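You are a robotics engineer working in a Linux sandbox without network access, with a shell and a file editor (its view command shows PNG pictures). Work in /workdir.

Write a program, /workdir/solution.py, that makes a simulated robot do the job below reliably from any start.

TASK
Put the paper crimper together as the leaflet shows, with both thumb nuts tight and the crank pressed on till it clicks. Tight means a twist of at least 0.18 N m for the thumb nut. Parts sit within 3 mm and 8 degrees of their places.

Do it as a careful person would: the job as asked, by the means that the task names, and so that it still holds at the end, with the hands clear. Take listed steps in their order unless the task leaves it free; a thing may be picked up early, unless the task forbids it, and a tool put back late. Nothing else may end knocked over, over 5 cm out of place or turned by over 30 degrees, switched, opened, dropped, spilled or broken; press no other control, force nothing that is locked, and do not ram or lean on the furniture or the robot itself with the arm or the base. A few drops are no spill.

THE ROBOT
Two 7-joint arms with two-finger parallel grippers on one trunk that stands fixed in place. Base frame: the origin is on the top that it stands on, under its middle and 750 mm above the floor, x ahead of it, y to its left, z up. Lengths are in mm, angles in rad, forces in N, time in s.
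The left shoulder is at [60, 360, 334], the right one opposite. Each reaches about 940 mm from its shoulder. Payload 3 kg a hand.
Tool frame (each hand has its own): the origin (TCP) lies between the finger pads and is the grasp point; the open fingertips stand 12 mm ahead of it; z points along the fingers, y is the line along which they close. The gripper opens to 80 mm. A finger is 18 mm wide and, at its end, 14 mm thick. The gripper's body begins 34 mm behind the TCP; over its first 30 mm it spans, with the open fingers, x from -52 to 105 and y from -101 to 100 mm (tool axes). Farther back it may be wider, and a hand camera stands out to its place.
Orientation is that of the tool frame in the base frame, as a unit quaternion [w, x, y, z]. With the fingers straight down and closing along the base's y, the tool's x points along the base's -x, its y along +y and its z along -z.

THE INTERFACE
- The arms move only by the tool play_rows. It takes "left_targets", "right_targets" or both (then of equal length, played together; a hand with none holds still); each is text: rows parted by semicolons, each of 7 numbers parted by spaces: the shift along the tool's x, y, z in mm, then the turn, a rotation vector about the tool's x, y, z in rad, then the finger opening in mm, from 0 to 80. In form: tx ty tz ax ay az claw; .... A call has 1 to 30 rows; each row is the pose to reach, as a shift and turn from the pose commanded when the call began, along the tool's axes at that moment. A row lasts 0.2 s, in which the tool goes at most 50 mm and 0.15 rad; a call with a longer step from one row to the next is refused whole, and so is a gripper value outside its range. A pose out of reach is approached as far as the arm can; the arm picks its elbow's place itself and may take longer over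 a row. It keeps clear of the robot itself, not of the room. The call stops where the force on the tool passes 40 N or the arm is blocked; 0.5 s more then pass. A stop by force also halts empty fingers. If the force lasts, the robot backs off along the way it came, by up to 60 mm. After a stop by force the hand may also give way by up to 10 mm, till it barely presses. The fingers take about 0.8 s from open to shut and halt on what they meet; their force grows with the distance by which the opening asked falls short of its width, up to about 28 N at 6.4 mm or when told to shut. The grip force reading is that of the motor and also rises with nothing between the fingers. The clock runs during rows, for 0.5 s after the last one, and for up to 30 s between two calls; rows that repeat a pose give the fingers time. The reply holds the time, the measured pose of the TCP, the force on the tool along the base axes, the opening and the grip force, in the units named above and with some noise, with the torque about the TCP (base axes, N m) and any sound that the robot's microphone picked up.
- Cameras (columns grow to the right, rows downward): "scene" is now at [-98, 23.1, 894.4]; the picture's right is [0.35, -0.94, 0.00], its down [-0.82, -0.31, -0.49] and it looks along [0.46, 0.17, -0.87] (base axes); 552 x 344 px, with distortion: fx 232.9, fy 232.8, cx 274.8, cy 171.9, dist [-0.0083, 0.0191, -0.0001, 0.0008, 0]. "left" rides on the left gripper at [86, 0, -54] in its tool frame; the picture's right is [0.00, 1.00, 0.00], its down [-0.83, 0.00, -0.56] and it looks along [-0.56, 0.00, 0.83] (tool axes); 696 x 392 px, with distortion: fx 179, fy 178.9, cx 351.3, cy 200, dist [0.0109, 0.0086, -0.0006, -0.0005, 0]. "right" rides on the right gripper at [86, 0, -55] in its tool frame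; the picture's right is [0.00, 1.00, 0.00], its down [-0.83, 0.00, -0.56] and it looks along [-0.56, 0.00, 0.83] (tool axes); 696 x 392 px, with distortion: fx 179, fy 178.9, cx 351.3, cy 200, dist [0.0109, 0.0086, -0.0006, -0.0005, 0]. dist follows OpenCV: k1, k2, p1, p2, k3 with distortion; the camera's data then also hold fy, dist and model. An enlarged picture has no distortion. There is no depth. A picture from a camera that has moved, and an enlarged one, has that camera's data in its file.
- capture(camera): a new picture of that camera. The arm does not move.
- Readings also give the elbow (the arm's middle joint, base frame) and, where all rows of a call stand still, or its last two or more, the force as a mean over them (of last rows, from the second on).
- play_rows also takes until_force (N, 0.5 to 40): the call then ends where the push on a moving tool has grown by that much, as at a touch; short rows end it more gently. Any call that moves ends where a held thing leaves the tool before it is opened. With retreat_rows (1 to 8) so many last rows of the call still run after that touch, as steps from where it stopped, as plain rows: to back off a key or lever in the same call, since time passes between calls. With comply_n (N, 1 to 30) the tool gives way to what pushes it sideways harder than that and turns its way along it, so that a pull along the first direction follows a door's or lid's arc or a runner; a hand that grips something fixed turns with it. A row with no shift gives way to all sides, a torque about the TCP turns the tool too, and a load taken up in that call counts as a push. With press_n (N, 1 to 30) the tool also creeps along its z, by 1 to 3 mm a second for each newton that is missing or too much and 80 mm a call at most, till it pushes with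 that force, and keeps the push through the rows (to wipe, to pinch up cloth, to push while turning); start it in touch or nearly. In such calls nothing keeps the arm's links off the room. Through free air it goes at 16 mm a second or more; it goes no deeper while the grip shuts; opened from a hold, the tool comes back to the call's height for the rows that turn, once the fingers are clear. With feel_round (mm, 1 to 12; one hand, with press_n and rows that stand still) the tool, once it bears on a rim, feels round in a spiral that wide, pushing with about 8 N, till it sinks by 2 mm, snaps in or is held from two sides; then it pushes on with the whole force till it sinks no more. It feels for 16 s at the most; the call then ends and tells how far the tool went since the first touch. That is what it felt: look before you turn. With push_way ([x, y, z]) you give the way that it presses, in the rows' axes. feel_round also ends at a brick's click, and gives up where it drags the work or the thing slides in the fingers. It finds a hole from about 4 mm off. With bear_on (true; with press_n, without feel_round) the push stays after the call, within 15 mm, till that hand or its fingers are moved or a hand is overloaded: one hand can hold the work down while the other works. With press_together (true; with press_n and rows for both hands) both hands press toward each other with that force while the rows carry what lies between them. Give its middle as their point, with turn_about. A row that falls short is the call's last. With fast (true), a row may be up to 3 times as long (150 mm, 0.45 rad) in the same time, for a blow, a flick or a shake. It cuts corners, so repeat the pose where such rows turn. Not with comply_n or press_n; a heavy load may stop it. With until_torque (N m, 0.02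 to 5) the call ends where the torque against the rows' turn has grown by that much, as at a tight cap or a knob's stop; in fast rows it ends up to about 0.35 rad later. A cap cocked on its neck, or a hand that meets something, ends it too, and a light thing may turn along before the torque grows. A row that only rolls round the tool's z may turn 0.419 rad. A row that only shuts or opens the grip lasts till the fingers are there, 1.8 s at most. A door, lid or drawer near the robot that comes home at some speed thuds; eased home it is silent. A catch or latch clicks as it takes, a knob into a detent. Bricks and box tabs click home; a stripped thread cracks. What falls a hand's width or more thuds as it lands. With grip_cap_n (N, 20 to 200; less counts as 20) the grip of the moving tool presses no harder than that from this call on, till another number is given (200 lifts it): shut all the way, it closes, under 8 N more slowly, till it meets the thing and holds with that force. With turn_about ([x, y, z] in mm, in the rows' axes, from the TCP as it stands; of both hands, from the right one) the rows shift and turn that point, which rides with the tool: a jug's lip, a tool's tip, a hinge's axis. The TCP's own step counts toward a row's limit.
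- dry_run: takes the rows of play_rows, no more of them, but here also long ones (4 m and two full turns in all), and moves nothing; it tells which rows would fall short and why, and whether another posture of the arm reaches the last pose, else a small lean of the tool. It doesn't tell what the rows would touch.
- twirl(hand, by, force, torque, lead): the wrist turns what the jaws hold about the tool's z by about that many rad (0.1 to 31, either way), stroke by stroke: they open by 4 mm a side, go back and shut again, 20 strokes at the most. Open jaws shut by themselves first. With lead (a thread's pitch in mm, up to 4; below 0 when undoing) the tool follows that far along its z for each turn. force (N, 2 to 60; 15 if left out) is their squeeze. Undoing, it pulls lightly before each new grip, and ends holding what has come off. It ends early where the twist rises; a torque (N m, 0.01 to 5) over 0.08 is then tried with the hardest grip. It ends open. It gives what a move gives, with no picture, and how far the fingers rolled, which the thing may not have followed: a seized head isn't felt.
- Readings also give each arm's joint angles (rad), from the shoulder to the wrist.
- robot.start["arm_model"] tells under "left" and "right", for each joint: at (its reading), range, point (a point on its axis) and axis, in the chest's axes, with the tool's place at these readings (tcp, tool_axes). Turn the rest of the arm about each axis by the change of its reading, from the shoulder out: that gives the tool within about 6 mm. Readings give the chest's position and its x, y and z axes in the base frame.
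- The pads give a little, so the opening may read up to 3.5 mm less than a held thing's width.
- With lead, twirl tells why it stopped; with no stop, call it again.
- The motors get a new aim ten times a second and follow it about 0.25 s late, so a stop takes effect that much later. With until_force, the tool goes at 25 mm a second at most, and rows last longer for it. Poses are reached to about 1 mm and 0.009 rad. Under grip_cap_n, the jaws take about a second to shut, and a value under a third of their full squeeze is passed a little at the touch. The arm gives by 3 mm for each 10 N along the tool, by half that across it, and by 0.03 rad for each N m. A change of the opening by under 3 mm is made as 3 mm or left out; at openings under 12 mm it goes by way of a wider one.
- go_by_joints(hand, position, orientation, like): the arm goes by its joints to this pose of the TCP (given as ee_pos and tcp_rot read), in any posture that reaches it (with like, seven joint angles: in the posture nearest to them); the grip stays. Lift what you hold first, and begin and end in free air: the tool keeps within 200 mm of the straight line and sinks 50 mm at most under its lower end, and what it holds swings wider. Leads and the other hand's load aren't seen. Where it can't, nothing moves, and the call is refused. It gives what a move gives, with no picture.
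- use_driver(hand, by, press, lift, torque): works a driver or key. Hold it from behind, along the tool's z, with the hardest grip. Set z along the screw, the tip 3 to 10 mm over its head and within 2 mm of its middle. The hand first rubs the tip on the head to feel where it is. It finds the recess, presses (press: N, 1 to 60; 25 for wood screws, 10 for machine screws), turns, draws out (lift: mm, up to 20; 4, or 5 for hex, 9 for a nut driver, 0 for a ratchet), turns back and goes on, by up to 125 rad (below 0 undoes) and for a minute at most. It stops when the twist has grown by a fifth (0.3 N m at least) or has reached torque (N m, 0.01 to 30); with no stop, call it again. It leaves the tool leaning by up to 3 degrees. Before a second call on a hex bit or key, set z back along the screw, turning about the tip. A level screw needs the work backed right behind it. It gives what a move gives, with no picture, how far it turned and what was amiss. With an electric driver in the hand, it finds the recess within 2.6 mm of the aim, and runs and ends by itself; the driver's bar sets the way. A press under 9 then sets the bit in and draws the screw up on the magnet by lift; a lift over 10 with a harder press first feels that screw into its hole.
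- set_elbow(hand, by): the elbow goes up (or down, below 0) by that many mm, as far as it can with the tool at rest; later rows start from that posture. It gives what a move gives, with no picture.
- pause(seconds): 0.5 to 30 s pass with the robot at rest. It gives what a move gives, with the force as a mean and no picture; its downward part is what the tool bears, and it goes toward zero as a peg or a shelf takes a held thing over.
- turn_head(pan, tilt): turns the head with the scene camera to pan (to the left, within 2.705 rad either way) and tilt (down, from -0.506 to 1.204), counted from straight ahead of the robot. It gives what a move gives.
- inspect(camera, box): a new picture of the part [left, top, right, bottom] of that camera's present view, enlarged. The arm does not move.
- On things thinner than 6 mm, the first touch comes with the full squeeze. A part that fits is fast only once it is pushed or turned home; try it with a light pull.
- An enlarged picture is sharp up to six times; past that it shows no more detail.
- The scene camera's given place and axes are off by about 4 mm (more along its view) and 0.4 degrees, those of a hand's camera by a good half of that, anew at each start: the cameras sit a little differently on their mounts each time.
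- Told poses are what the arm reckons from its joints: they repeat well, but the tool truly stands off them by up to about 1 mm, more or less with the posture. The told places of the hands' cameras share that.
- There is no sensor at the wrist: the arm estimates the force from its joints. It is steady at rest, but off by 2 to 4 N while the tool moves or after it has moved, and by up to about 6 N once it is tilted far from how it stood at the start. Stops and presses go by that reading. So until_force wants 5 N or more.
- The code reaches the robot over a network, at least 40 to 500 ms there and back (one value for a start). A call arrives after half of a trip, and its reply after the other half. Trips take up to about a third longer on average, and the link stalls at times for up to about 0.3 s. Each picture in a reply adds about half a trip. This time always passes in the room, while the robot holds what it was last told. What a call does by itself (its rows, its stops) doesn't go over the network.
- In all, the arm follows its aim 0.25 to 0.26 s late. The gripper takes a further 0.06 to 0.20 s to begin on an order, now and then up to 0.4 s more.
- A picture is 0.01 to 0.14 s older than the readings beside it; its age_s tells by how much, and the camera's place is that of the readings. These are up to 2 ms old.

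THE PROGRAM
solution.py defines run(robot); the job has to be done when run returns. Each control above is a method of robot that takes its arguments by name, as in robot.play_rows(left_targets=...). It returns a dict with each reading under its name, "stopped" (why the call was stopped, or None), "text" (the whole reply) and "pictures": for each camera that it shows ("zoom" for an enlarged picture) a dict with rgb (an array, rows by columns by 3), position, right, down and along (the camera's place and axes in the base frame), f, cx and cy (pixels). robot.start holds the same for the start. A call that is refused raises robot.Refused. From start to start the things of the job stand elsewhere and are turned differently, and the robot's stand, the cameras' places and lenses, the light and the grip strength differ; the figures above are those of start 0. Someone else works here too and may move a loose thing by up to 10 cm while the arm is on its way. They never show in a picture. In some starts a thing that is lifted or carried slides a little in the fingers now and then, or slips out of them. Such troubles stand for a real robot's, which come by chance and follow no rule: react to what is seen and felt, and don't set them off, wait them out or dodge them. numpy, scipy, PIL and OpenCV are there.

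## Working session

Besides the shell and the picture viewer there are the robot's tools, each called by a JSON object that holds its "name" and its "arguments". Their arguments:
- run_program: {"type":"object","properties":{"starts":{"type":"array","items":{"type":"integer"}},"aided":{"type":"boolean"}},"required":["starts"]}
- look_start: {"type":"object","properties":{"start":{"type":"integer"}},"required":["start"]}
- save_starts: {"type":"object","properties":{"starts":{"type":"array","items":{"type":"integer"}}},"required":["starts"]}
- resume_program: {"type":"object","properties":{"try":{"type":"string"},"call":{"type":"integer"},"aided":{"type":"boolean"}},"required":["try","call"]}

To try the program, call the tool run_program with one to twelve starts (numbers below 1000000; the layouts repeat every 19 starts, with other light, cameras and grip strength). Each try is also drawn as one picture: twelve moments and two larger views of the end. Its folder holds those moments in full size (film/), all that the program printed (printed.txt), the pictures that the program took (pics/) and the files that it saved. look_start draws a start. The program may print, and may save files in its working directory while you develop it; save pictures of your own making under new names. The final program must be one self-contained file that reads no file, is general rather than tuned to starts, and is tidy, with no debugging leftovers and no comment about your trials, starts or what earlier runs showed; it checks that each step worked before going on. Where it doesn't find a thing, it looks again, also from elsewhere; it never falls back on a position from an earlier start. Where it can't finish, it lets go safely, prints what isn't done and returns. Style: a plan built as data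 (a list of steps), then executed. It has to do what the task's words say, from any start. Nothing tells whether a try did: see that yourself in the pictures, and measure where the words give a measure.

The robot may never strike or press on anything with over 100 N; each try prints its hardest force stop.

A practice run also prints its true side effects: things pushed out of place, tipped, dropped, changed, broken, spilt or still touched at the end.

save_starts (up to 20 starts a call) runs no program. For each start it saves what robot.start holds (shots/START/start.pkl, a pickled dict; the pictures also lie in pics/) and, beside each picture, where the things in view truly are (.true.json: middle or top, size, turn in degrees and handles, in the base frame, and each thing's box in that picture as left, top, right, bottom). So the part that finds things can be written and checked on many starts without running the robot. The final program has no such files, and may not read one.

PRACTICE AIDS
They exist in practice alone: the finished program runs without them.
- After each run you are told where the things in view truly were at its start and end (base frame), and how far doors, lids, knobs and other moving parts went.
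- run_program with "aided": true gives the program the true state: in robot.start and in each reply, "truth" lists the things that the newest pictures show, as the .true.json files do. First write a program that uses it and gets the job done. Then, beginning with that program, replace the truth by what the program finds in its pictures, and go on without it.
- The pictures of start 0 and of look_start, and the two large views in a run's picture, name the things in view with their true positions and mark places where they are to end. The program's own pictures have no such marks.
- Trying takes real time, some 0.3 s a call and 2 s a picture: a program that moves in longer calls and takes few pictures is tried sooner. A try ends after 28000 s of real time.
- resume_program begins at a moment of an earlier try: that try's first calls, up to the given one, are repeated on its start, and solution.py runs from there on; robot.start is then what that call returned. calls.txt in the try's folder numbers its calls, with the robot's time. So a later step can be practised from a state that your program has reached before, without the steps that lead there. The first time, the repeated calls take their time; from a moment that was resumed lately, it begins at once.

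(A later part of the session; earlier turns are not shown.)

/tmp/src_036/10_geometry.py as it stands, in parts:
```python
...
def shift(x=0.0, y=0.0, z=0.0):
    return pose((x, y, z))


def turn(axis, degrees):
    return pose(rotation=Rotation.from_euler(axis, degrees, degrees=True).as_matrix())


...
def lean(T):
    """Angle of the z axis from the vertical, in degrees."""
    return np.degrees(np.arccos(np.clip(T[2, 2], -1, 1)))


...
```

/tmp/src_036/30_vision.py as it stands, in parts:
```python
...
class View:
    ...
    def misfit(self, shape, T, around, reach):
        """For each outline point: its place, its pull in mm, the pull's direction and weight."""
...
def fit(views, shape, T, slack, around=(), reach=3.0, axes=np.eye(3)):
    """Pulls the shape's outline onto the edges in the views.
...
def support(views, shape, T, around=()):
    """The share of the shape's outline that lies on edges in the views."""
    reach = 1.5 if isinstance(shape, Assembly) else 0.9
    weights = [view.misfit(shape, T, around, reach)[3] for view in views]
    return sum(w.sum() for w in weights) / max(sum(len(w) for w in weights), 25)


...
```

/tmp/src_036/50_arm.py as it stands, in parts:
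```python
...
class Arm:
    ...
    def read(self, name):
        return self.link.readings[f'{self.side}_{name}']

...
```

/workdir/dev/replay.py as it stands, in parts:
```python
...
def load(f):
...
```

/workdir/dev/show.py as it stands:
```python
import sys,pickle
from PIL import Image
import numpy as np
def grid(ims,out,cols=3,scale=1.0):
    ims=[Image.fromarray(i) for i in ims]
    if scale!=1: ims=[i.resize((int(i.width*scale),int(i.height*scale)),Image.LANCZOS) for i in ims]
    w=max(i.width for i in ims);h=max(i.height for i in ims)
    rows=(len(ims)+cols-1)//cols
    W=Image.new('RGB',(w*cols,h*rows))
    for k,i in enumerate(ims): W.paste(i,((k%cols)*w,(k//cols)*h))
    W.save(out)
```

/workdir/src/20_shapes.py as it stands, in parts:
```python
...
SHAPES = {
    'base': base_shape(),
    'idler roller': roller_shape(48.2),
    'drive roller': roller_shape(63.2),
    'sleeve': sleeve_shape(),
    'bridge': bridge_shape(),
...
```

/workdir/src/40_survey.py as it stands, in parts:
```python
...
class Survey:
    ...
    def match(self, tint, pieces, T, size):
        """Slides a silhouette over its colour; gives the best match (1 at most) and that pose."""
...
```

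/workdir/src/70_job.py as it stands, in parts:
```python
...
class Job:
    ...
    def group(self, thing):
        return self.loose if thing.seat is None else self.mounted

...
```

```bash
cd /workdir && cat src/50_arm.py dev/trace.py dev/replay.py dev/build.sh
```

```text
# ---------------------------------------------------------------- the robot

class Setback(Exception):
    """Something went wrong that a new look and a new attempt may mend."""


class Link:
    """The robot's controls and its newest readings."""

    def __init__(self, robot):
        self.robot, self.readings, self.sounds = robot, robot.start, []

    def call(self, control, **arguments):
        try:
            reply = getattr(self.robot, control)(**arguments)
        except self.robot.Refused as refusal:
            raise Setback(f'{control} was refused: {refusal}') from None
        if 'left_ee_pos' in reply:
            self.readings = reply
        self.sounds += [text for text in reply['text'].splitlines() if text.startswith('heard')]
        return reply


class Camera:
    def __init__(self, link, name):
        picture = link.readings['pictures'][name]
        self.link, self.name = link, name
        self.f, self.centre = picture['f'], np.array([picture['cx'], picture['cy']])
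        self.size = np.array(picture['rgb'].shape[1::-1])
        self.offset, self.mount_error = np.zeros(3), np.eye(4)

    def enlarge(self, place, points, margin):
        """A view that frames the points, with the camera at that place."""
        local = carry(inv(place), points)
        depth = np.maximum(local[:, 2:], 10)
        pixels = self.f * local[:, :2] / depth + self.centre
        spare = margin * self.f / depth.mean()
        low, high = pixels.min(0) - spare, pixels.max(0) + spare
        half = self.size / 2 * np.clip(((high - low) / self.size).max(), 1 / 6, 1)
        middle = np.clip((low + high) / 2, half, self.size - half)
        box = [int(round(edge)) for edge in (*(middle - half), *(middle + half))]
        reply = self.link.call('inspect', camera=self.name, box=box)
        return View(reply['pictures']['zoom'], self.offset, self.mount_error)


JOINT_MARGINS = np.array([0.5, 0.4, 0.5, 0.25, 0.5, 0.4, 0.6])


class Chain:
    """Kinematics of one arm, for many postures at once."""

    def __init__(self, start, side):
        model = start['arm_model'][side]
        chest = pose(start['chest position'], np.array(start['chest axes']).T)
        self.at = np.array(model['at'])
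        self.low, self.high = np.array(model['range']).T
        self.points = carry(chest, model['point'])
        axes = np.array(model['axis']) @ chest[:3, :3].T
        self.axes = axes / norm(axes, axis=1)[:, None]
        self.skews = np.array([np.cross(np.eye(3), axis) for axis in self.axes])
        tool = Rotation.from_matrix(np.array(model['tool_axes']).T).as_matrix()
        self.tool = chest @ pose(model['tcp'], tool)

    def forward(self, q):
        """Tool poses, and a point on each joint's axis and that axis."""
        T = np.tile(np.eye(4), (len(q), 1, 1))
        points, axes = np.empty((2, len(q), 7, 3))
        for i, skew in enumerate(self.skews):
            R = T[:, :3, :3]
            points[:, i], axes[:, i] = R @ self.points[i] + T[:, :3, 3], R @ self.axes[i]
            angle = (q[:, i] - self.at[i])[:, None, None]
            R = R @ (np.eye(3) + np.sin(angle) * skew + (1 - np.cos(angle)) * (skew @ skew))
            T[:, :3, :3], T[:, :3, 3] = R, points[:, i] - R @ self.points[i]
        return T @ self.tool, points, axes

    def solve(self, goals, q, rounds=45):
        """Postures near q that reach the goals, and what share of the margins they keep (or -1)."""
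        middle, half = (self.low + self.high) / 2, (self.high - self.low) / 2
        for left in range(rounds, 0, -1):
            T, points, axes = self.forward(q)
            turns = Rotation.from_matrix(goals[:, :3, :3] @ T[:, :3, :3].transpose(0, 2, 1))
            error = np.c_[(goals - T)[:, :3, 3] / 300, turns.as_rotvec()]
            Jt = np.concatenate([np.cross(axes, T[:, None, :3, 3] - points) / 300, axes], 2)
            J = Jt.transpose(0, 2, 1)
            u = (q - middle) / half
            ease = -0.25 * (left > 6) * (u ** 5 + u * [0, 0, 0.5, 0, 0, 0, 0])
            rest = error[..., None] - J @ ease[..., None]
            step = ease + (Jt @ np.linalg.solve(J @ Jt + 1e-3 * np.eye(6), rest))[..., 0]
            step *= 0.4 / np.maximum(np.abs(step).max(1, keepdims=True), 0.4)
            q = np.clip(q + step, self.low, self.high)
        room = (np.minimum(q - self.low, self.high - q) / JOINT_MARGINS).min(1)
        return q, np.where(np.abs(error).max(1) < 0.004, room, -1.0)


def rows_text(rows):
    return ';'.join(' '.join(f'{value:.4f}' for value in row) for row in rows)


class Arm:
    """One arm, its hand's camera, and the thing that it holds.

    That is the `load`, at `hold` in the tool frame; `taken_from` is the pose in which it lay.
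    Rows count from the pose last commanded, so that pose is kept in `aim`.
    """

    def __init__(self, link, side):
        self.link, self.side = link, side
        self.chain, self.camera = Chain(link.readings, side), Camera(link, side)
        self.mount = inv(self.tool) @ camera_pose(link.readings['pictures'][side])
        self.aim, self.opening = self.tool, 80
        self.load = self.hold = self.taken_from = None

    def read(self, name):
        return self.link.readings[f'{self.side}_{name}']

    @property
    def tool(self):
        w, *xyz = self.read('tcp_rot')
        return pose(self.read('ee_pos') + self.camera.offset,
                    Rotation.from_quat([*xyz, w]).as_matrix())

    @property
    def posture(self):
        return np.array(self.read('joint angles'))

    @property
    def twist_felt(self):
        """The torque against a roll about the tool's z."""
        return -np.dot(self.read('torque'), self.tool[:3, 2])

    @property
    def parked(self):
        return np.abs(self.posture - PARKED).max() < 0.35

    def settle(self, reply, aim):
        """Takes in a move's reply; tells whether the move ran to its end."""
        complete = not reply['stopped'] and 'out of reach' not in reply['text']
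        lag = untwist(inv(self.tool) @ aim)
        most = np.repeat([0.7, 0.006], 3) * (1 if norm(self.read('ft_force')) < 6 else 10)
        self.aim = self.tool @ twist(np.clip(lag, -most, most) * complete)
        if self.load:
            self.load.pose = self.tool @ self.hold
            if self.read('width') < 4:
                lost, self.load = self.load, None
                raise Setback(f'the {lost.kind} is no longer in the hand')
        return complete

    def play(self, rows, **options):
        reply = self.link.call('play_rows', **{f'{self.side}_targets': rows_text(rows)}, **options)
        self.opening = rows[-1][6]
        complete = self.settle(reply, self.aim @ twist(np.array(rows[-1][:6])))
        if 'press_n' in options:
            self.aim = self.tool
        return complete

    def move(self, goal, step=45, **options):
        """Goes straight to the goal, by so many mm a row; tells whether it got there."""
        while True:
            way = untwist(inv(self.aim) @ goal)
            if abs(way[5]) > 0.3 and norm(way[:3]) < 1 and norm(way[3:5]) < 0.01:
                return self.roll(way[5], **options)
            count = max(1, int(np.ceil(max(norm(way[:3]) / step, norm(way[3:]) / 0.14))))
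            rows = [[*way * k / count, self.opening] for k in range(1, min(count, 30) + 1)]
            if not self.play(rows, **options):
                return False
            if count <= 30:
                return True

    def can_move(self, goal):
        rows = rows_text([[*untwist(inv(self.aim) @ goal), self.opening]])
        reply = self.link.call('dry_run', **{f'{self.side}_targets': rows})
        return 'would fall short' not in reply['text']

    def roll(self, angle, advance=0.0, **options):
        """Turns about the tool's z and advances along it."""
        count = int(np.ceil(abs(angle) / 0.41))
        return self.play([[0, 0, advance * k / count, 0, 0, angle * k / count, self.opening]
                          for k in range(1, count + 1)], **options)

    def set_fingers(self, opening):
        self.play([[0, 0, 0, 0, 0, 0, opening]] * 2)
        return self.read('width')

    def go(self, posture, goal=None):
        """Goes by the joints to a posture, and tells whether it got there.

        The goal, if given, is the tool's exact pose in that posture.
        """
        goal = self.chain.forward(np.array([posture]))[0][0] if goal is None else goal
        *xyz, w = Rotation.from_matrix(goal[:3, :3]).as_quat().tolist()
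        try:
            reply = self.link.call('go_by_joints', hand=self.side, like=list(map(float, posture)),
                                   position=(goal[:3, 3] - self.camera.offset).tolist(),
                                   orientation=[w, *xyz])
        except Setback:
            return self.glide(posture) and self.move(goal)
        if not self.settle(reply, goal):
            raise Setback(f'the {self.side} arm was stopped on its way')
        return True

    def glide(self, posture):
        """Takes the tool along the same way in rows, which may pass nearer to the other arm."""
        count = int(np.abs(posture - self.posture).sum() / 0.01) + 2
        poses = self.chain.forward(np.linspace(self.posture, posture, count))[0]
        poses = shift(*self.camera.offset) @ poses
        steps = np.array([untwist(inv(a) @ b) for a, b in zip(poses, poses[1:])])
        shares = np.maximum(norm(steps[:, :3], axis=1) / 32, norm(steps[:, 3:], axis=1) / 0.11)
        marks = poses[1:][np.diff(shares.cumsum().astype(int), append=-1) != 0]
        for leg in np.array_split(marks, len(marks) // 16 + 1):
            if not self.play([[*untwist(inv(self.aim) @ T), self.opening] for T in leg]):
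                return False
        return True

    def look(self, points, margin):
        view = self.camera.enlarge(self.tool @ self.mount, points, margin)
        view.screens = [(finger_shape(round(self.read('width'), 1)), self.tool)]
        view.screens += [tuple(self.load)] if self.load else []
        return view


def folded(swing, roll=0.0):
    """A posture with the hand high up and near the shoulder."""
    return np.array([swing, -0.6, 0, 2.42, 0, 1.32, roll])


PARKED = np.array([-2.55, -0.2, 0, 2.15, 0, 1.6, 0])


# ======== development trace ========
import pickle, time, traceback
np.set_printoptions(precision=2, suppress=True, linewidth=220)
RESUME = None
STOP_AFTER = None
_T = dict(n=0, pic=0, clock=0, truth=[], log=open('trace.txt', 'w'), views=[])
def _log(*a): print(*a, file=_T['log'], flush=True)
def _show(T): return '%s lean %.1f yaw %.1f' % (T[:3, 3], lean(T), heading(T))
_TN = {'base': 'crimper base', 'leaflet': 'crimper leaflet', 'bridge': 'bridge plate', 'sleeve': 'spacer sleeve'}
def _true(th):
    c = [t for t in _T['truth'] if t['name'] == _TN.get(th.kind, th.kind)]
    if not c: return ''
    t = min(c, key=lambda t: norm(th.middle - t['centre']))
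    return 'mid %s TRUE %s yaw %s tilt %s' % (th.middle.round(1), t['centre'], t.get('yaw'), t.get('tilt'))
_call = Link.call
def _traced(self, control, **kw):
    args = {k: (('%d rows ..' % (v.count(';') + 1)) + ' '.join('%g' % round(float(x), 2) for x in v.split(';')[-1].split()) if isinstance(v, str) and k.endswith('targets') else np.round(v, 2).tolist() if isinstance(v, list) else v) for k, v in kw.items() if k not in ('orientation', 'box')}
    try: r = _call(self, control, **kw)
    except Setback as e:
        _log('   refused' if control == 'go_by_joints' else '   REFUSED', control, args, str(e)[:200]); _T['n'] += 0; raise
    _T['n'] += 1
    if r.get('truth'): _T['truth'] = r['truth']
    if control == 'inspect': _T['last'] = r['pictures']['zoom']; return r
    side = kw.get('hand') or ('left' if 'left_targets' in kw else 'right' if 'right_targets' in kw else _T.get('side', 'left')); _T['side'] = side
    notes = [x[:260] for x in r['text'].split('\n') if not x.startswith(('left_', 'right_', 'chest', 'clock', 'head', 'left joints', 'right joints', 'stops so far'))]
    if 'left_ee_pos' in r:
        _T['clock'] = r['clock']
        _log('   %d t%.0f %s' % (_T['n'], r['clock'], control[:4]), ' '.join('%s=%s' % (k[:7], v) for k, v in args.items() if k != 'hand'), '->', side[0], r[side + '_ee_pos'], 'F', r[side + '_ft_force'], 'Tz', r[side + '_torque'][2], 'w', r[side + '_width'], notes or '')
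    else: _log('   %d %s' % (_T['n'], control), [n[:200] for n in notes] if control == 'dry_run' and 'short' in r['text'] else '')
    return r
Link.call = _traced
def _save(name, views, items, around=()):
    _T['pic'] += 1; ims = []
    for v in views:
        img = v.rgb.copy()
        for (shape, T), col in zip(items, [(0, 255, 0), (0, 255, 255), (255, 0, 255), (255, 255, 0)] * 9):
            for u in v.seen(shape, T, around)[1]: cv2.circle(img, tuple(int(round(x * 16)) for x in u), 12, col, -1, cv2.LINE_AA, 4)
        ims.append(cv2.resize(img, views[0].rgb.shape[1::-1]))
    img = np.hstack(ims) if len(ims) < 4 else np.vstack([np.hstack(ims[:3]), np.hstack(ims[3:6])])
    f = 'o%03d_%s' % (_T['pic'], name.replace(' ', '_')); cv2.imwrite(f + '.jpg', img[:, :, ::-1], [1, 85])
    return f
def _keep(f, views, **more):
    pickle.dump(dict(views=[dict(png=cv2.imencode('.jpg', v.rgb, [1, 97])[1], pose=v.pose, told=v.told, f=v.f, centre=v.centre, screens=[(next((k for k, s in SHAPES.items() if s is sh), None) or -2 * sh.boxes[1][3], T) for sh, T in v.screens]) for v in views], **more), open(f + '.pkl', 'wb'))
_locate = locate
def locate(views, thing, things):
    before = thing.pose; rivals = thing.rivals; t0 = time.process_time(); ok = _locate(views, thing, things); around = thing.neighbours(things)
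    f = _save(thing.kind, views, [tuple(thing)], around); _keep(f, views, kind=thing.kind, before=before, rivals=rivals, after=thing.pose, around=[(t.kind, t.pose) for t in around], mounted=[(t.kind, t.seat) for t in _T['job'].mounted])
    b = _T['job'].base
    _log(' LOCATE', f, ok, _show(thing.pose), 'moved', (thing.pose - before)[:3, 3], 'sup %.2f' % support(views, *thing, around), _true(thing), 'onbase %s' % _show(inv(b.pose) @ thing.pose) if b and thing.kind != 'base' and norm(thing.middle - b.middle) < 110 and thing.pose[2, 3] > 14 else '', '%.1fs' % (time.process_time() - t0))
    return ok
_hold = Job.measure_hold
def _mh(self, arm):
    H = arm.hold; look = arm.look; got = []
    arm.look = lambda *a: got.append(look(*a)) or got[-1]
    try: _hold(self, arm)
    finally:
        del arm.look
        if got:
            f = _save('held', got, [tuple(arm.load)]); _keep(f, got, kind=arm.load.kind, before=arm.tool @ H, after=arm.load.pose, tool=arm.tool)
            m = arm.load.shape.middle
            _log(' HOLD', f, 'shift', carry(arm.hold, m) - carry(H, m), 'turn', np.degrees(untwist(arm.hold @ inv(H))[3:]), 'sup %.2f' % support(got, *arm.load), _show(arm.load.pose), _true(arm.load))
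Job.measure_hold = _mh
_fm = fit_mount
def fit_mount(views, T, pad_view, pads):
    e, T = _fm(views, T, pad_view, pads)
    f = _save('mount', views, [(SHAPES['base'], T)]); _keep(f, views + [pad_view])
    _log(' MOUNT', f, untwist(e)[:3], np.degrees(untwist(e)[3:]), _show(T), 'sup %.2f pads %.2f' % (support(views, BASE_CIRCLES, T), support([pad_view], *pads)))
    return e, T
_still = Job.still_there
def _st(self, arm, thing):
    look = arm.look; got = []
    arm.look = lambda *a: got.append(look(*a)) or got[-1]
    try: ok = _still(self, arm, thing)
    finally: del arm.look
    around = thing.neighbours(self.things); T = fit(got, *thing, [4, 4, 0.1, 0.1, 0.1, 1], around); ray = thing.middle - got[0].pose[:3, 3]
    _log(' STILL', bool(ok), '' if ok else _save('still', got, [tuple(thing)], around), thing.kind, (T - thing.pose)[:3, 3], 'across %.1f sup %.2f' % (norm(np.cross((T - thing.pose)[:3, 3], ray)) / norm(ray), support(got, thing.shape, T, around)))
    return ok
Job.still_there = _st
_tip = Job.tip_offset
def _to(self, views, x, top):
    o = _tip(self, views, x, top); _log(' TIP', o); return o
Job.tip_offset = _to
_stock = Job.take_stock
def _ts(self, views, former):
    _stock(self, views, former); f = _save('survey', views, [tuple(t) for t in self.things]); _keep(f, views)
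    _log(' STOCK', f, 'missing', self.missing())
    for t in self.things: _log('     ', t.kind, _show(t.pose), _true(t))
Job.take_stock = _ts
_choose = Job.choose_grasp
def _cg(self, thing, x):
    t0 = time.process_time(); g = _choose(self, thing, x)
    _log(' GRASP', thing.kind, g and (g.arm.side, 'grip', [i for i, h in enumerate(PARTS[thing.kind].grips) if h is g.grip], 'w', g.grip.width, 'cant', g.grip.cant, 'cost %.1f' % g.cost, 'direct', bool(g.direct), str(g.tool[:3, 3]), str(g.tool[:3, 2])), '%.1fs' % (time.process_time() - t0))
    return g
Job.choose_grasp = _cg
def _state(job):
    th = lambda t: (t.kind, t.pose, t.rivals, t.seat, t.placed)
    return dict(start=_T['start'], n=_T['n'], base=job.base and th(job.base), loose=[th(t) for t in job.loose], mounted=[th(t) for t in job.mounted], scene=job.scene.offset,
                arms={s: (a.camera.offset, a.camera.mount_error, a.aim, a.opening) for s, a in job.arms.items()})
class _Shell:
    def __init__(s, robot, start): s._r, s.start = robot, start
    def __getattr__(s, k): return getattr(s._r, k)
_persist = Job.persist
def _p(self, name, action, arguments):
    k = [p[0] for p in PLAN].index(name)
    if k < _T.get('first', 0): return True
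    _log('STEP', k, name, 'call', _T['n'], 't', _T['clock']); pickle.dump(dict(_state(self), step=k), open('state_%02d.pkl' % k, 'wb'))
    if k in _T.setdefault('shoves', list(_rng.choice(np.arange(2, 15), BASE_CHAOS, replace=False))):
        d = carry(turn('z', _rng.uniform(0, 360)), [_rng.uniform(25, 70), 0, 0]); a = _rng.uniform(-20, 20)
        self.place_base(pose(d) @ self.base.pose @ turn('z', a)); _log(' CHAOS base belief', d, a)
    ok = _persist(self, name, action, arguments)
    if STOP_AFTER == k: raise SystemExit
    return ok
Job.persist = _p
MAX_SURVEYS = 7
_sv = Job.survey
def _survey(self):
    _T['surveys'] = _T.get('surveys', 0) + 1
    if _T['surveys'] > MAX_SURVEYS: raise SystemExit
    _sv(self)
Job.survey = _survey
_sinit = Setback.__init__
def _si(self, *a):
    if 'go_by_joints was' not in a[0]: _log(' SETBACK', *a)
    Exception.__init__(self, *a)
Setback.__init__ = _si
_init = Job.__init__
def _i(self, robot):
    _T['job'] = self
    if not RESUME: _T['start'] = robot.start; return _init(self, robot)
    st = pickle.load(open(RESUME, 'rb')); _T['start'] = st['start']; _init(self, _Shell(robot, st['start'])); self.link.readings = robot.start
    def th(d):
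        t = Thing(d[0], d[1]); t.rivals, t.seat = d[2:4]; t.placed = d[4] if len(d) > 4 else t.seat is not None; return t
    self.base = st['base'] and th(st['base']); self.loose = [th(d) for d in st['loose']]; self.mounted = [th(d) for d in st['mounted']]; self.scene.offset = st['scene']
    for s, a in self.arms.items(): a.camera.offset, a.camera.mount_error, a.aim, a.opening = st['arms'][s]
    if 'left_ee_pos' not in robot.start: self.link.readings = robot.pause(seconds=0.5); st['n'] += 1
    _T['n'], _T['first'] = st['n'], st['step']
Job.__init__ = _i
CHAOS = 0
BASE_CHAOS = 0
_rng = np.random.default_rng()
_take = Job.take
def _tk(self, thing, grasp):
    _take(self, thing, grasp); arm = grasp.arm; key = ('drop', thing.kind)
    if _rng.random() < CHAOS and key not in _T:
        _T[key] = 1; pitch = _rng.choice([0, 0, 25, 40]); over = _rng.random() < 0.3
        if over:
            self.travel(arm, way_to_seat(self.room(arm), thing.kind, arm.hold, arm.read('width'), self.seats(thing.kind, _rng.choice([-POST_X, POST_X, PIN_X])))[0])
            arm.move(shift(*_rng.normal(0, 15, 2)) @ arm.aim)
        elif pitch and arm.can_move(arm.aim @ turn('y', pitch)): arm.move(arm.aim @ turn('y', pitch))
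        _log(' CHAOS drop', thing.kind, 'pitch', pitch, 'over base' * int(over), _show(thing.pose))
        arm.set_fingers(80); arm.set_fingers(0)
Job.take = _tk
FAULTS = 0
_mh2 = Job.measure_hold
def _mh3(self, arm):
    key = ('hold', arm.load.kind)
    if key not in _T and _rng.random() < FAULTS * (3 if arm.load.kind == 'bridge' else 0.7):
        _T[key] = 1; _log(' CHAOS hold'); raise Setback('fault: hold')
    _mh2(self, arm)
Job.measure_hold = _mh3
_loc2 = locate
def locate(views, thing, things):
    key = ('loc', thing.kind)
    if thing.seat is not None and key not in _T and _rng.random() < FAULTS * (1 if thing.kind == 'crank' else 0.5):
        _T[key] = 1; _log(' CHAOS locate', thing.kind); return False
    return _loc2(views, thing, things)
_ts2 = Job.take_stock
def _ts3(self, views, former):
    first = self.base is None; _ts2(self, views, former); parts = [t for t in self.loose if t.kind in PARTS]
    if first and parts and _rng.random() < 1.5 * FAULTS:
        t = parts[_rng.integers(len(parts))]; self.loose.remove(t); _log(' CHAOS unseen', t.kind, t.middle)
Job.take_stock = _ts3
_run = run
def run(robot):
    try:
        _run(robot)
    except SystemExit: pass
    except Exception: _log(traceback.format_exc()); print(traceback.format_exc()[-700:])
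    _log('END', _T['n'], _T['clock']); print('end at', _T['clock'])
exec(open('/workdir/dev/env.py').read())
def load(f):
    d=pickle.load(open(f,'rb')); vs=[]
    for v in d['views']:
        rgb=cv2.imdecode(v['png'],1); T=v['told']
        w=View(dict(rgb=rgb,position=T[:3,3],right=T[:3,0],down=T[:3,1],along=T[:3,2],f=v['f'],cx=v['centre'][0],cy=v['centre'][1]))
        w.pose=v['pose']; w.screens=[(SHAPES[k] if isinstance(k,str) else finger_shape(round(k,1)),T) for k,T in v['screens']]
        vs.append(w)
    d['views']=vs
    if 'around' in d: d['around']=[Thing(k,T) for k,T in d['around']]
    return d
def out(ims,f='/workdir/dev/out.jpg'):
    cv2.imwrite(f,np.hstack(ims)[:,:,::-1])
#!/bin/sh
# build.sh final | build.sh [resume-state] [stop-after-step]
cd /workdir
cat src/*.py > solution.py
[ "$1" = final ] && exit 0
cat dev/trace.py >> solution.py
[ -n "$1" ] && [ "$1" != - ] && sed -i "s#^RESUME = None#RESUME = '/workdir/$1'#" solution.py
[ -n "$2" ] && sed -i "s#^STOP_AFTER = None#STOP_AFTER = $2#" solution.py
python3 -m py_compile solution.py && wc -l solution.py
```

```bash
cd /workdir && ls runs/038_start19 | head -150 | tr '\n' ' '; grep -n "STEP\|LOCATE\|HOLD\|SETBACK\|GRASP\|CHAOS\|STOCK" runs/038_start19/trace.txt | sed -n '/STEP 10/,$p' | cut -c1-260 | head -50
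```

```text
calls.txt film film.png o001_survey.jpg o001_survey.pkl o002_mount.jpg o002_mount.pkl o003_mount.jpg o003_mount.pkl o004_idler_roller.jpg o004_idler_roller.pkl o005_base.jpg o005_base.pkl o006_held.jpg o006_held.pkl o007_base.jpg o007_base.pkl o008_idler_roller.jpg o008_idler_roller.pkl o009_drive_roller.jpg o009_drive_roller.pkl o010_bridge.jpg o010_bridge.pkl o011_base.jpg o011_base.pkl o012_held.jpg o012_held.pkl o013_base.jpg o013_base.pkl o014_drive_roller.jpg o014_drive_roller.pkl o015_sleeve.jpg o015_sleeve.pkl o016_crank.jpg o016_crank.pkl o017_sleeve.jpg o017_sleeve.pkl o018_base.jpg o018_base.pkl o019_held.jpg o019_held.pkl o020_base.jpg o020_base.pkl o021_survey.jpg o021_survey.pkl o022_survey.jpg o022_survey.pkl o023_sleeve.jpg o023_sleeve.pkl o024_base.jpg o024_base.pkl o025_held.jpg o025_held.pkl o026_base.jpg o026_base.pkl o027_sleeve.jpg o027_sleeve.pkl o028_sleeve.jpg o028_sleeve.pkl o029_base.jpg o029_base.pkl o030_held.jpg o030_held.pkl o031_base.jpg o031_base.pkl o032_sleeve.jpg o032_sleeve.pkl o033_bridge.jpg o033_bridge.pkl o034_base.jpg o034_base.pkl o035_held.jpg o035_held.pkl o036_base.jpg o036_base.pkl o037_bridge.jpg o037_bridge.pkl o038_thumb_nut.jpg o038_thumb_nut.pkl o039_survey.jpg o039_survey.pkl o040_thumb_nut.jpg o040_thumb_nut.pkl o041_survey.jpg o041_survey.pkl o042_thumb_nut.jpg o042_thumb_nut.pkl o043_base.jpg o043_base.pkl o044_held.jpg o044_held.pkl o045_base.jpg o045_base.pkl o046_thumb_nut.jpg o046_thumb_nut.pkl o047_base.jpg o047_base.pkl o048_survey.jpg o048_survey.pkl o049_survey.jpg o049_survey.pkl o050_base.jpg o050_base.pkl o051_thumb_nut.jpg o051_thumb_nut.pkl o052_base.jpg o052_base.pkl o053_thumb_nut.jpg o053_thumb_nut.pkl o054_base.jpg o054_base.pkl o055_thumb_nut.jpg o055_thumb_nut.pkl o056_thumb_nut.jpg o056_thumb_nut.pkl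 o057_survey.jpg o057_survey.pkl o058_thumb_nut.jpg o058_thumb_nut.pkl o059_base.jpg o059_base.pkl o060_held.jpg o060_held.pkl o061_base.jpg o061_base.pkl o062_thumb_nut.jpg o062_thumb_nut.pkl o063_thumb_nut.jpg o063_thumb_nut.pkl o064_base.jpg o064_base.pkl o065_held.jpg o065_held.pkl o066_base.jpg o066_base.pkl o067_thumb_nut.jpg o067_thumb_nut.pkl o068_survey.jpg o068_survey.pkl o069_survey.jpg o069_survey.pkl o070_survey.jpg o070_survey.pkl o071_survey.jpg o071_survey.pkl o072_survey.jpg o072_survey.pkl o073_survey.jpg o073_survey.pkl o074_survey.jpg 564:STEP 10 second thumb nut on its post call 497 t 764.2
565: GRASP thumb nut ('right', 'grip', [5], 'w', 27, 'cant', 0, 'cost 1.5', 'direct', True, '[329.44 -37.57  25.44]', '[ 0.15 -0.22 -0.96]') 0.8s
570: LOCATE o056_thumb_nut True [330.94 -40.59   4.48] lean 0.0 yaw -0.0 moved [ 3.85 -3.61 -5.16] sup 0.74 mid [330.9 -40.6  11.5] TRUE [332.0, -41.0, 13.0] yaw 94.0 tilt 0  0.4s
571: GRASP thumb nut ('right', 'grip', [1], 'w', 27, 'cant', 0, 'cost 1.2', 'direct', True, '[329.3  -38.95  22.53]', '[ 0.22 -0.22 -0.95]') 0.8s
582: SETBACK the thumb nut is no longer in the hand
594: STOCK o057_survey missing []
607: GRASP thumb nut ('left', 'grip', [2], 'w', 27, 'cant', 0, 'cost 2.2', 'direct', True, '[310.26   2.78  19.98]', '[-0.35 -0.01 -0.94]') 0.7s
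614: LOCATE o058_thumb_nut True [304.09   3.91   3.92] lean 39.0 yaw 168.1 moved [ 2.3   0.56 -0.69] sup 0.62 mid [308.4   3.    9.4] TRUE [311.0, 2.0, 14.0] yaw -40.0 tilt 141  0.5s
615: GRASP thumb nut ('left', 'grip', [2], 'w', 27, 'cant', 0, 'cost 1.6', 'direct', True, '[312.76   2.7   21.5 ]', '[-0.38 -0.   -0.93]') 0.4s
628: LOCATE o059_base True [252.03  85.8    0.24] lean 0.0 yaw -88.8 moved [0.41 1.42 0.24] sup 0.60 mid [252.   85.8  38. ] TRUE [253.0, 85.0, 38.0] yaw -89.0 tilt 0  0.2s
629: HOLD o060_held shift [ 0.65  0.25 -2.27] turn [-0.1  -0.14  0.85] sup 0.52 [253.13  18.8  101.71] lean 0.4 yaw 150.5 mid [253.2  18.8 108.8] TRUE [253.0, 19.0, 112.0] yaw 143.0 tilt 179
641: LOCATE o061_base True [252.66  85.77   0.03] lean 0.0 yaw -88.2 moved [ 0.63 -0.03  0.03] sup 0.57 mid [252.7  85.8  37.8] TRUE [253.0, 85.0, 38.0] yaw -89.0 tilt 0  0.2s
642: LOCATE o062_thumb_nut True [252.43  21.06  58.27] lean 0.0 yaw 149.8 moved [ -2.21   0.25 -12.46] sup 0.56 mid [252.4  21.1  65.3] TRUE [253.0, 21.0, 70.0] yaw 144.0 tilt 180 onbase [64.68 -2.21 58.24] lean 0.0 yaw -122.0 1.6s
643: GRASP thumb nut ('left', 'grip', [0], 'w', 27, 'cant', 0, 'cost 1.9', 'direct', True, '[252.43  21.06  75.27]', '[ 0.  0. -1.]') 1.5s
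648: LOCATE o063_thumb_nut True [253.55  21.11  57.74] lean 2.7 yaw 19.5 moved [ 1.11  0.05 -0.53] sup 0.66 mid [253.2  21.   64.8] TRUE [253.0, 21.0, 70.0] yaw 144.0 tilt 180 onbase [64.66 -1.09 57.71] lean 2.7 yaw 107.8 0.0s
649: GRASP thumb nut ('left', 'grip', [0], 'w', 27, 'cant', 0, 'cost 1.8', 'direct', True, '[252.8   20.84  74.72]', '[ 0.04  0.02 -1.  ]') 1.4s
662: LOCATE o064_base True [252.37  86.13   0.31] lean 0.0 yaw -89.1 moved [-0.29  0.36  0.31] sup 0.70 mid [252.4  86.1  38.1] TRUE [253.0, 85.0, 38.0] yaw -89.0 tilt 0  0.2s
663: HOLD o065_held shift [-0.67  0.02 -0.95] turn [ 0.09  1.67 -0.06] sup 0.56 [254.82  20.32 100.67] lean 1.7 yaw -72.5 mid [254.9  20.1 107.7] TRUE [255.0, 20.0, 113.0] yaw 157.0 tilt 178
674: LOCATE o066_base True [252.31  86.1    0.2 ] lean 0.0 yaw -89.6 moved [-0.06 -0.04  0.2 ] sup 0.67 mid [252.3  86.1  38. ] TRUE [253.0, 85.0, 38.0] yaw -89.0 tilt 0  0.2s
675: LOCATE o067_thumb_nut True [254.31  21.22  58.25] lean 0.0 yaw -107.6 moved [  1.5    0.13 -12.65] sup 0.62 mid [254.3  21.2  65.3] TRUE [254.0, 21.0, 70.0] yaw 150.0 tilt 179 onbase [64.88  1.5  58.05] lean 0.0 yaw -18.1 2.7s
676:STEP 11 second thumb nut tight call 596 t 898.5
677: SETBACK the left arm finds no way
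683: STOCK o068_survey missing []
696: SETBACK the left arm finds no way
699: STOCK o069_survey missing []
712: CHAOS unseen crank [272.82 -90.01  14.82]
715: STOCK o070_survey missing []
728: SETBACK the left arm finds no way
733: STOCK o071_survey missing []
746: SETBACK the left arm finds no way
749: STOCK o072_survey missing []
762: SETBACK the left arm finds no way
765: STOCK o073_survey missing []
778: SETBACK the left arm finds no way
781: STOCK o074_survey missing []
794: SETBACK the left arm finds no way
797: STOCK o075_survey missing []
810: SETBACK the left arm finds no way
```

```bash
cd /workdir && python3 -c "
import cv2,numpy as np
ims=[cv2.imread('runs/038_start19/'+f+'.jpg') for f in ('o058_thumb_nut','o062_thumb_nut','o067_thumb_nut')]
h=[cv2.imread('runs/038_start19/'+f+'.jpg') for f in ('o060_held','o065_held')]
print([i.shape for i in ims+h])
cv2.imwrite('dev/out.jpg',np.vstack(ims+[np.hstack(h)]))"
```

```text
[(390, 1392, 3), (390, 1392, 3), (390, 1392, 3), (390, 696, 3), (390, 696, 3)]
```

View /workdir/dev/out.jpg

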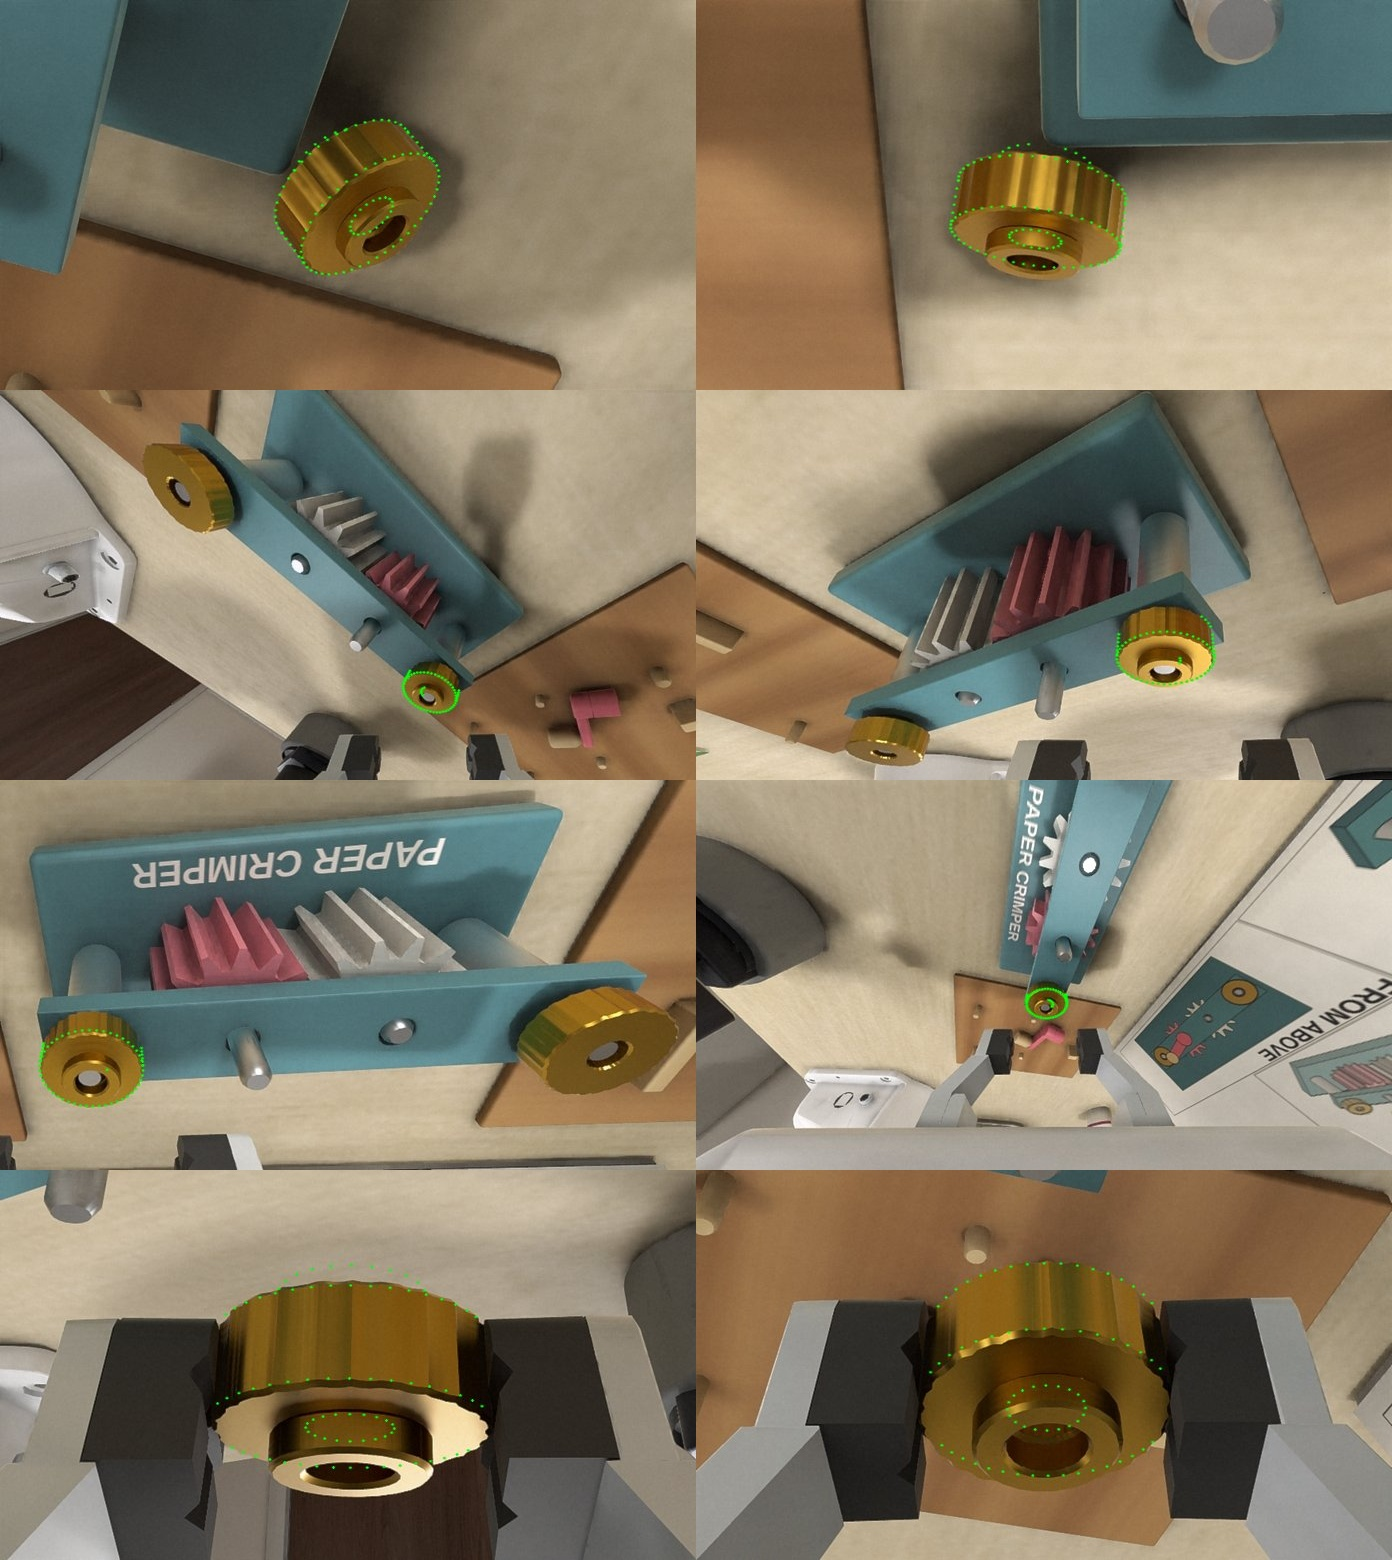

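```bash
cd /workdir && cat dev/env.py; ls runs | tr '\n' ' '; cat > dev/t41.py <<'EOF'
exec(open('/workdir/dev/replay.py').read())
import glob,re,sys
FLIP = shift(z=19.1) @ turn('x', 180)
S = SHAPES['thumb nut']
rows=[]
for run in sorted(sum([glob.glob('/workdir/runs/%s*'%p) for p in sys.argv[1:]],[])):
    try: lines=open(run+'/trace.txt').read().split('\n')
    except: continue
    for l in lines:
        m=re.match(r' (LOCATE|HOLD) (o\d+_(thumb_nut|held))',l)
        if not m: continue
        t=re.search(r'tilt (\d+)',l)
        try: d=load(run+'/'+m.group(2)+'.pkl')
        except Exception as e: continue
        if d['kind']!='thumb nut' or ' False ' in l: continue
        T=d['after']; around=d.get('around',()); v=d['views']
        s0=support(v,S,T,around)
        if m.group(1)=='HOLD':
            axes=d['tool'][:3,:3]
            F=max((fit(v,S,T@FLIP,[3,0.5,3,1,10,5],reach=r,axes=axes) for r in (2,5)),key=lambda F:support(v,S,F))
        else:
            F=max((fit(v,S,T@FLIP,[6,6,2,6,6,10],around,r) for r in (2,5)),key=lambda F:support(v,S,F,around))
        s1=support(v,S,F,around)
        rows.append((m.group(1),s1-s0))
        if s1>s0-0.04: print(run[14:],m.group(2),'lean %.0f true %s  s0 %.2f flipped %.2f'%(lean(T),t and t.group(1),s0,s1),flush=True)
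for k in ('LOCATE','HOLD'):
    a=np.array([x for kk,x in rows if kk==k]); print(k,len(a),np.percentile(a,[5,50,90,95,99]).round(2))
EOF
export OMP_NUM_THREADS=1; (python3 dev/t41.py 038 037 036 > /tmp/a.txt &  python3 dev/t41.py 035 034 033 032 031 > /tmp/b.txt; wait); cat /tmp/a.txt /tmp/b.txt
```

```text
import pickle,sys,glob,time
sys.path.insert(0,"/workdir/dev")
for f in sorted(glob.glob('/workdir/src/[1-7]*.py')): exec(open(f).read())
from show import grid
np.set_printoptions(precision=2,suppress=True,linewidth=200)
def show(T): return '%s lean %.2f yaw %.2f'%(T[:3,3],lean(T),heading(T))
def draw(view,items,around=()):
    img=view.rgb.copy()
    for (shape,T),col in zip(items,[(0,255,0),(0,255,255),(255,0,255),(255,255,0)]*9):
        for u in view.seen(shape,T,around)[1]: cv2.circle(img,tuple(int(round(v*16)) for v in u),14,col,-1,cv2.LINE_AA,4)
    return img
002_start1 003_start1 004_start1 005_start2 006_start2 007_start16 007_start8 007_start9 008_start7 009_start7 010_start7 011_start7 012_start0 012_start1 012_start2 012_start3 012_start4 012_start5 012_start6 012_start7 012_start8 012_start9 013_start10 013_start11 013_start12 013_start13 013_start14 013_start15 013_start17 013_start18 014_start4 015_start4 016_start4 017_start4 018_start4 019_start4 020_start4 021_start4 022_start4 023_start4 024_start0 024_start1 025_start0 025_start1 025_start2 026_start1 027_start1 028_start1 029_start0 029_start1 029_start2 029_start8 030_start8 031_start12 031_start13 031_start16 031_start17 031_start3 031_start4 031_start8 031_start9 032_start19 032_start20 032_start21 032_start22 032_start24 032_start25 032_start26 032_start29 032_start30 032_start33 032_start34 032_start37 033_start5 034_start5 035_start0 035_start1 035_start10 035_start24 035_start3 035_start30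 035_start34 035_start4 035_start5 035_start6 035_start7 035_start8 036_start40 036_start41 036_start46 036_start47 036_start49 036_start50 036_start51 036_start52 036_start53 036_start54 036_start55 036_start56 037_start0 037_start1 037_start10 037_start12 037_start13 037_start15 037_start16 037_start17 037_start4 037_start5 037_start6 037_start7 038_start10 038_start11 038_start13 038_start14 038_start18 038_start19 038_start2 038_start20 038_start25 038_start3 038_start8 038_start9 036_start47 o042_thumb_nut lean 178 true 180  s0 0.66 flipped 0.66
038_start19 o058_thumb_nut lean 39 true 141  s0 0.62 flipped 0.66
038_start19 o060_held lean 0 true 179  s0 0.52 flipped 0.68
038_start19 o062_thumb_nut lean 0 true 180  s0 0.56 flipped 0.58
038_start19 o063_thumb_nut lean 3 true 180  s0 0.64 flipped 0.67
038_start19 o065_held lean 2 true 178  s0 0.55 flipped 0.73
038_start19 o067_thumb_nut lean 0 true 179  s0 0.57 flipped 0.60
LOCATE 298 [-0.22 -0.18 -0.13 -0.12  0.02]
HOLD 69 [-0.41 -0.34 -0.17 -0.1   0.17]
031_start16 o051_held lean 16 true 7  s0 0.37 flipped 0.52
031_start17 o049_held lean 0 true 1  s0 0.70 flipped 0.69
031_start8 o043_held lean 0 true 1  s0 0.64 flipped 0.61
031_start9 o036_thumb_nut lean 2 true 0  s0 0.47 flipped 0.44
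032_start19 o051_thumb_nut lean 91 true 121  s0 0.42 flipped 0.42
032_start19 o054_thumb_nut lean 91 true 121  s0 0.42 flipped 0.43
035_start24 o056_held lean 5 true 0  s0 0.50 flipped 0.60
035_start30 o052_thumb_nut lean 179 true 180  s0 0.67 flipped 0.70
035_start30 o054_thumb_nut lean 178 true 180  s0 0.67 flipped 0.72
035_start30 o056_thumb_nut lean 178 true 180  s0 0.68 flipped 0.71
035_start30 o058_thumb_nut lean 178 true 180  s0 0.67 flipped 0.71
035_start30 o060_thumb_nut lean 178 true 180  s0 0.69 flipped 0.72
035_start30 o062_thumb_nut lean 178 true 180  s0 0.69 flipped 0.72
035_start30 o064_thumb_nut lean 179 true 180  s0 0.66 flipped 0.69
LOCATE 255 [-0.22 -0.17 -0.1  -0.08  0.03]
HOLD 54 [-0.4  -0.33 -0.11 -0.02  0.12]
```

```bash
cd /workdir && cat > dev/t41.py <<'EOF'
exec(open('/workdir/dev/replay.py').read())
import glob,re,sys
FLIP = shift(z=19.1) @ turn('x', 180)
S = SHAPES['thumb nut']
rows=[]
def ev(v,T,around):
    w=np.concatenate([x.misfit(S,T,around,0.9)[3] for x in v]); return w.sum(),len(w)
for run in sorted(sum([glob.glob('/workdir/runs/%s*'%p) for p in sys.argv[2:]],[])):
    try: lines=open(run+'/trace.txt').read().split('\n')
    except: continue
    for l in lines:
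        m=re.match(r' (LOCATE|HOLD) (o\d+_(thumb_nut|held))',l)
        if not m: continue
        t=re.search(r'tilt (\d+)',l)
        try: d=load(run+'/'+m.group(2)+'.pkl')
        except Exception as e: continue
        if d['kind']!='thumb nut' or ' False ' in l or not t: continue
        T=d['after']; around=d.get('around',()); v=d['views']
        if m.group(1)=='HOLD':
            axes=d['tool'][:3,:3]
            F=max((fit(v,S,T@FLIP,[3,0.5,3,1,10,5],reach=r,axes=axes) for r in (2,5)),key=lambda F:support(v,S,F))
        else:
            F=max((fit(v,S,T@FLIP,[2,2,2,6,6,10],around,r) for r in (2,)),key=lambda F:support(v,S,F,around))
        rows.append((m.group(1),run[14:],m.group(2),lean(T),int(t.group(1)),*ev(v,T,around),*ev(v,F,around),T[2,3]))
pickle.dump(rows,open(sys.argv[1],'wb'))
EOF
export OMP_NUM_THREADS=1; (python3 dev/t41.py /tmp/a.pk 038 037 036  &  python3 dev/t41.py /tmp/b.pk 035 034 033 032 031 030 029; wait)
cat > dev/t42.py <<'EOF'
import pickle,numpy as np
rows=pickle.load(open('/tmp/a.pk','rb'))+pickle.load(open('/tmp/b.pk','rb'))
for c in (0.2,0.3,0.4):
  print('c',c)
  for kind in ('LOCATE','HOLD'):
    R=[]
    for k,run,f,ln,tl,w0,n0,w1,n1,z in rows:
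        if k!=kind: continue
        good=abs(ln-tl)<abs(180-ln-tl)
        d=((w1-c*n1)-(w0-c*n0))/max(n0,n1)
        R.append((d if good else -d,run,f,round(ln),tl,round(w0/max(n0,1),2),n0,round(w1/max(n1,1),2),n1,round(z)))
    R.sort(reverse=True)
    for r in R[:9]: print('  ',kind,'%.3f'%r[0],*r[1:])
EOF
python3 dev/t42.py
```

```text
c 0.2
   LOCATE 0.145 036_start47 o043_thumb_nut 90 90 0.7 234 0.54 238 12
   LOCATE 0.112 031_start16 o048_thumb_nut 88 90 0.58 226 0.47 220 19
   LOCATE 0.107 035_start24 o054_thumb_nut 89 90 0.62 227 0.51 226 19
   LOCATE 0.106 031_start16 o049_thumb_nut 88 90 0.62 239 0.53 230 12
   LOCATE 0.020 031_start9 o036_thumb_nut 2 0 0.47 207 0.44 256 70
   LOCATE 0.013 029_start2 o048_thumb_nut 2 0 0.53 207 0.48 256 70
   LOCATE 0.008 029_start1 o055_thumb_nut 2 0 0.52 208 0.47 256 62
   LOCATE 0.006 031_start13 o047_thumb_nut 0 0 0.49 207 0.44 256 71
   LOCATE -0.006 031_start8 o038_thumb_nut 0 0 0.59 207 0.51 254 70
   HOLD 0.193 031_start16 o051_held 16 7 0.37 79 0.52 104 101
   HOLD 0.079 035_start24 o056_held 5 0 0.5 82 0.6 79 99
   HOLD 0.009 031_start17 o049_held 0 1 0.7 84 0.69 86 102
   HOLD -0.017 037_start16 o053_held 1 1 0.69 78 0.64 85 101
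   HOLD -0.029 031_start8 o043_held 0 1 0.64 87 0.61 87 100
   HOLD -0.036 036_start46 o048_held 5 6 0.72 81 0.65 86 100
   HOLD -0.073 031_start17 o039_held 0 1 0.68 68 0.48 93 100
   HOLD -0.077 031_start3 o034_held 0 0 0.68 71 0.52 86 103
   HOLD -0.078 031_start13 o034_held 0 1 0.68 65 0.51 80 100
c 0.3
   LOCATE 0.146 036_start47 o043_thumb_nut 90 90 0.7 234 0.54 238 12
   LOCATE 0.110 031_start16 o048_thumb_nut 88 90 0.58 226 0.47 220 19
   LOCATE 0.107 035_start24 o054_thumb_nut 89 90 0.62 227 0.51 226 19
   LOCATE 0.102 031_start16 o049_thumb_nut 88 90 0.62 239 0.53 230 12
   LOCATE 0.001 031_start9 o036_thumb_nut 2 0 0.47 207 0.44 256 70
   LOCATE -0.003 032_start19 o054_thumb_nut 91 121 0.42 224 0.43 210 13
   LOCATE -0.006 029_start2 o048_thumb_nut 2 0 0.53 207 0.48 256 70
   LOCATE -0.011 029_start1 o055_thumb_nut 2 0 0.52 208 0.47 256 62
   LOCATE -0.013 031_start13 o047_thumb_nut 0 0 0.49 207 0.44 256 71
   HOLD 0.169 031_start16 o051_held 16 7 0.37 79 0.52 104 101
   HOLD 0.082 035_start24 o056_held 5 0 0.5 82 0.6 79 99
   HOLD 0.007 031_start17 o049_held 0 1 0.7 84 0.69 86 102
   HOLD -0.025 037_start16 o053_held 1 1 0.69 78 0.64 85 101
   HOLD -0.029 031_start8 o043_held 0 1 0.64 87 0.61 87 100
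   HOLD -0.042 036_start46 o048_held 5 6 0.72 81 0.65 86 100
   HOLD -0.086 035_start8 o047_held 1 0 0.7 87 0.61 87 101
   HOLD -0.095 031_start3 o034_held 0 0 0.68 71 0.52 86 103
   HOLD -0.097 031_start4 o034_held 0 1 0.63 73 0.49 86 102
c 0.4
   LOCATE 0.148 036_start47 o043_thumb_nut 90 90 0.7 234 0.54 238 12
   LOCATE 0.107 031_start16 o048_thumb_nut 88 90 0.58 226 0.47 220 19
   LOCATE 0.106 035_start24 o054_thumb_nut 89 90 0.62 227 0.51 226 19
   LOCATE 0.098 031_start16 o049_thumb_nut 88 90 0.62 239 0.53 230 12
   LOCATE 0.003 032_start19 o054_thumb_nut 91 121 0.42 224 0.43 210 13
   LOCATE -0.006 032_start19 o051_thumb_nut 91 121 0.42 225 0.42 207 13
   LOCATE -0.017 035_start30 o054_thumb_nut 178 180 0.67 256 0.72 208 13
   LOCATE -0.018 031_start9 o036_thumb_nut 2 0 0.47 207 0.44 256 70
   LOCATE -0.019 035_start30 o064_thumb_nut 179 180 0.66 256 0.69 208 14
   HOLD 0.145 031_start16 o051_held 16 7 0.37 79 0.52 104 101
   HOLD 0.086 035_start24 o056_held 5 0 0.5 82 0.6 79 99
   HOLD 0.004 031_start17 o049_held 0 1 0.7 84 0.69 86 102
   HOLD -0.029 031_start8 o043_held 0 1 0.64 87 0.61 87 100
   HOLD -0.033 037_start16 o053_held 1 1 0.69 78 0.64 85 101
   HOLD -0.048 036_start46 o048_held 5 6 0.72 81 0.65 86 100
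   HOLD -0.086 035_start8 o047_held 1 0 0.7 87 0.61 87 101
   HOLD -0.109 035_start5 o044_held 7 0 0.6 83 0.51 70 100
   HOLD -0.112 031_start3 o034_held 0 0 0.68 71 0.52 86 103
```

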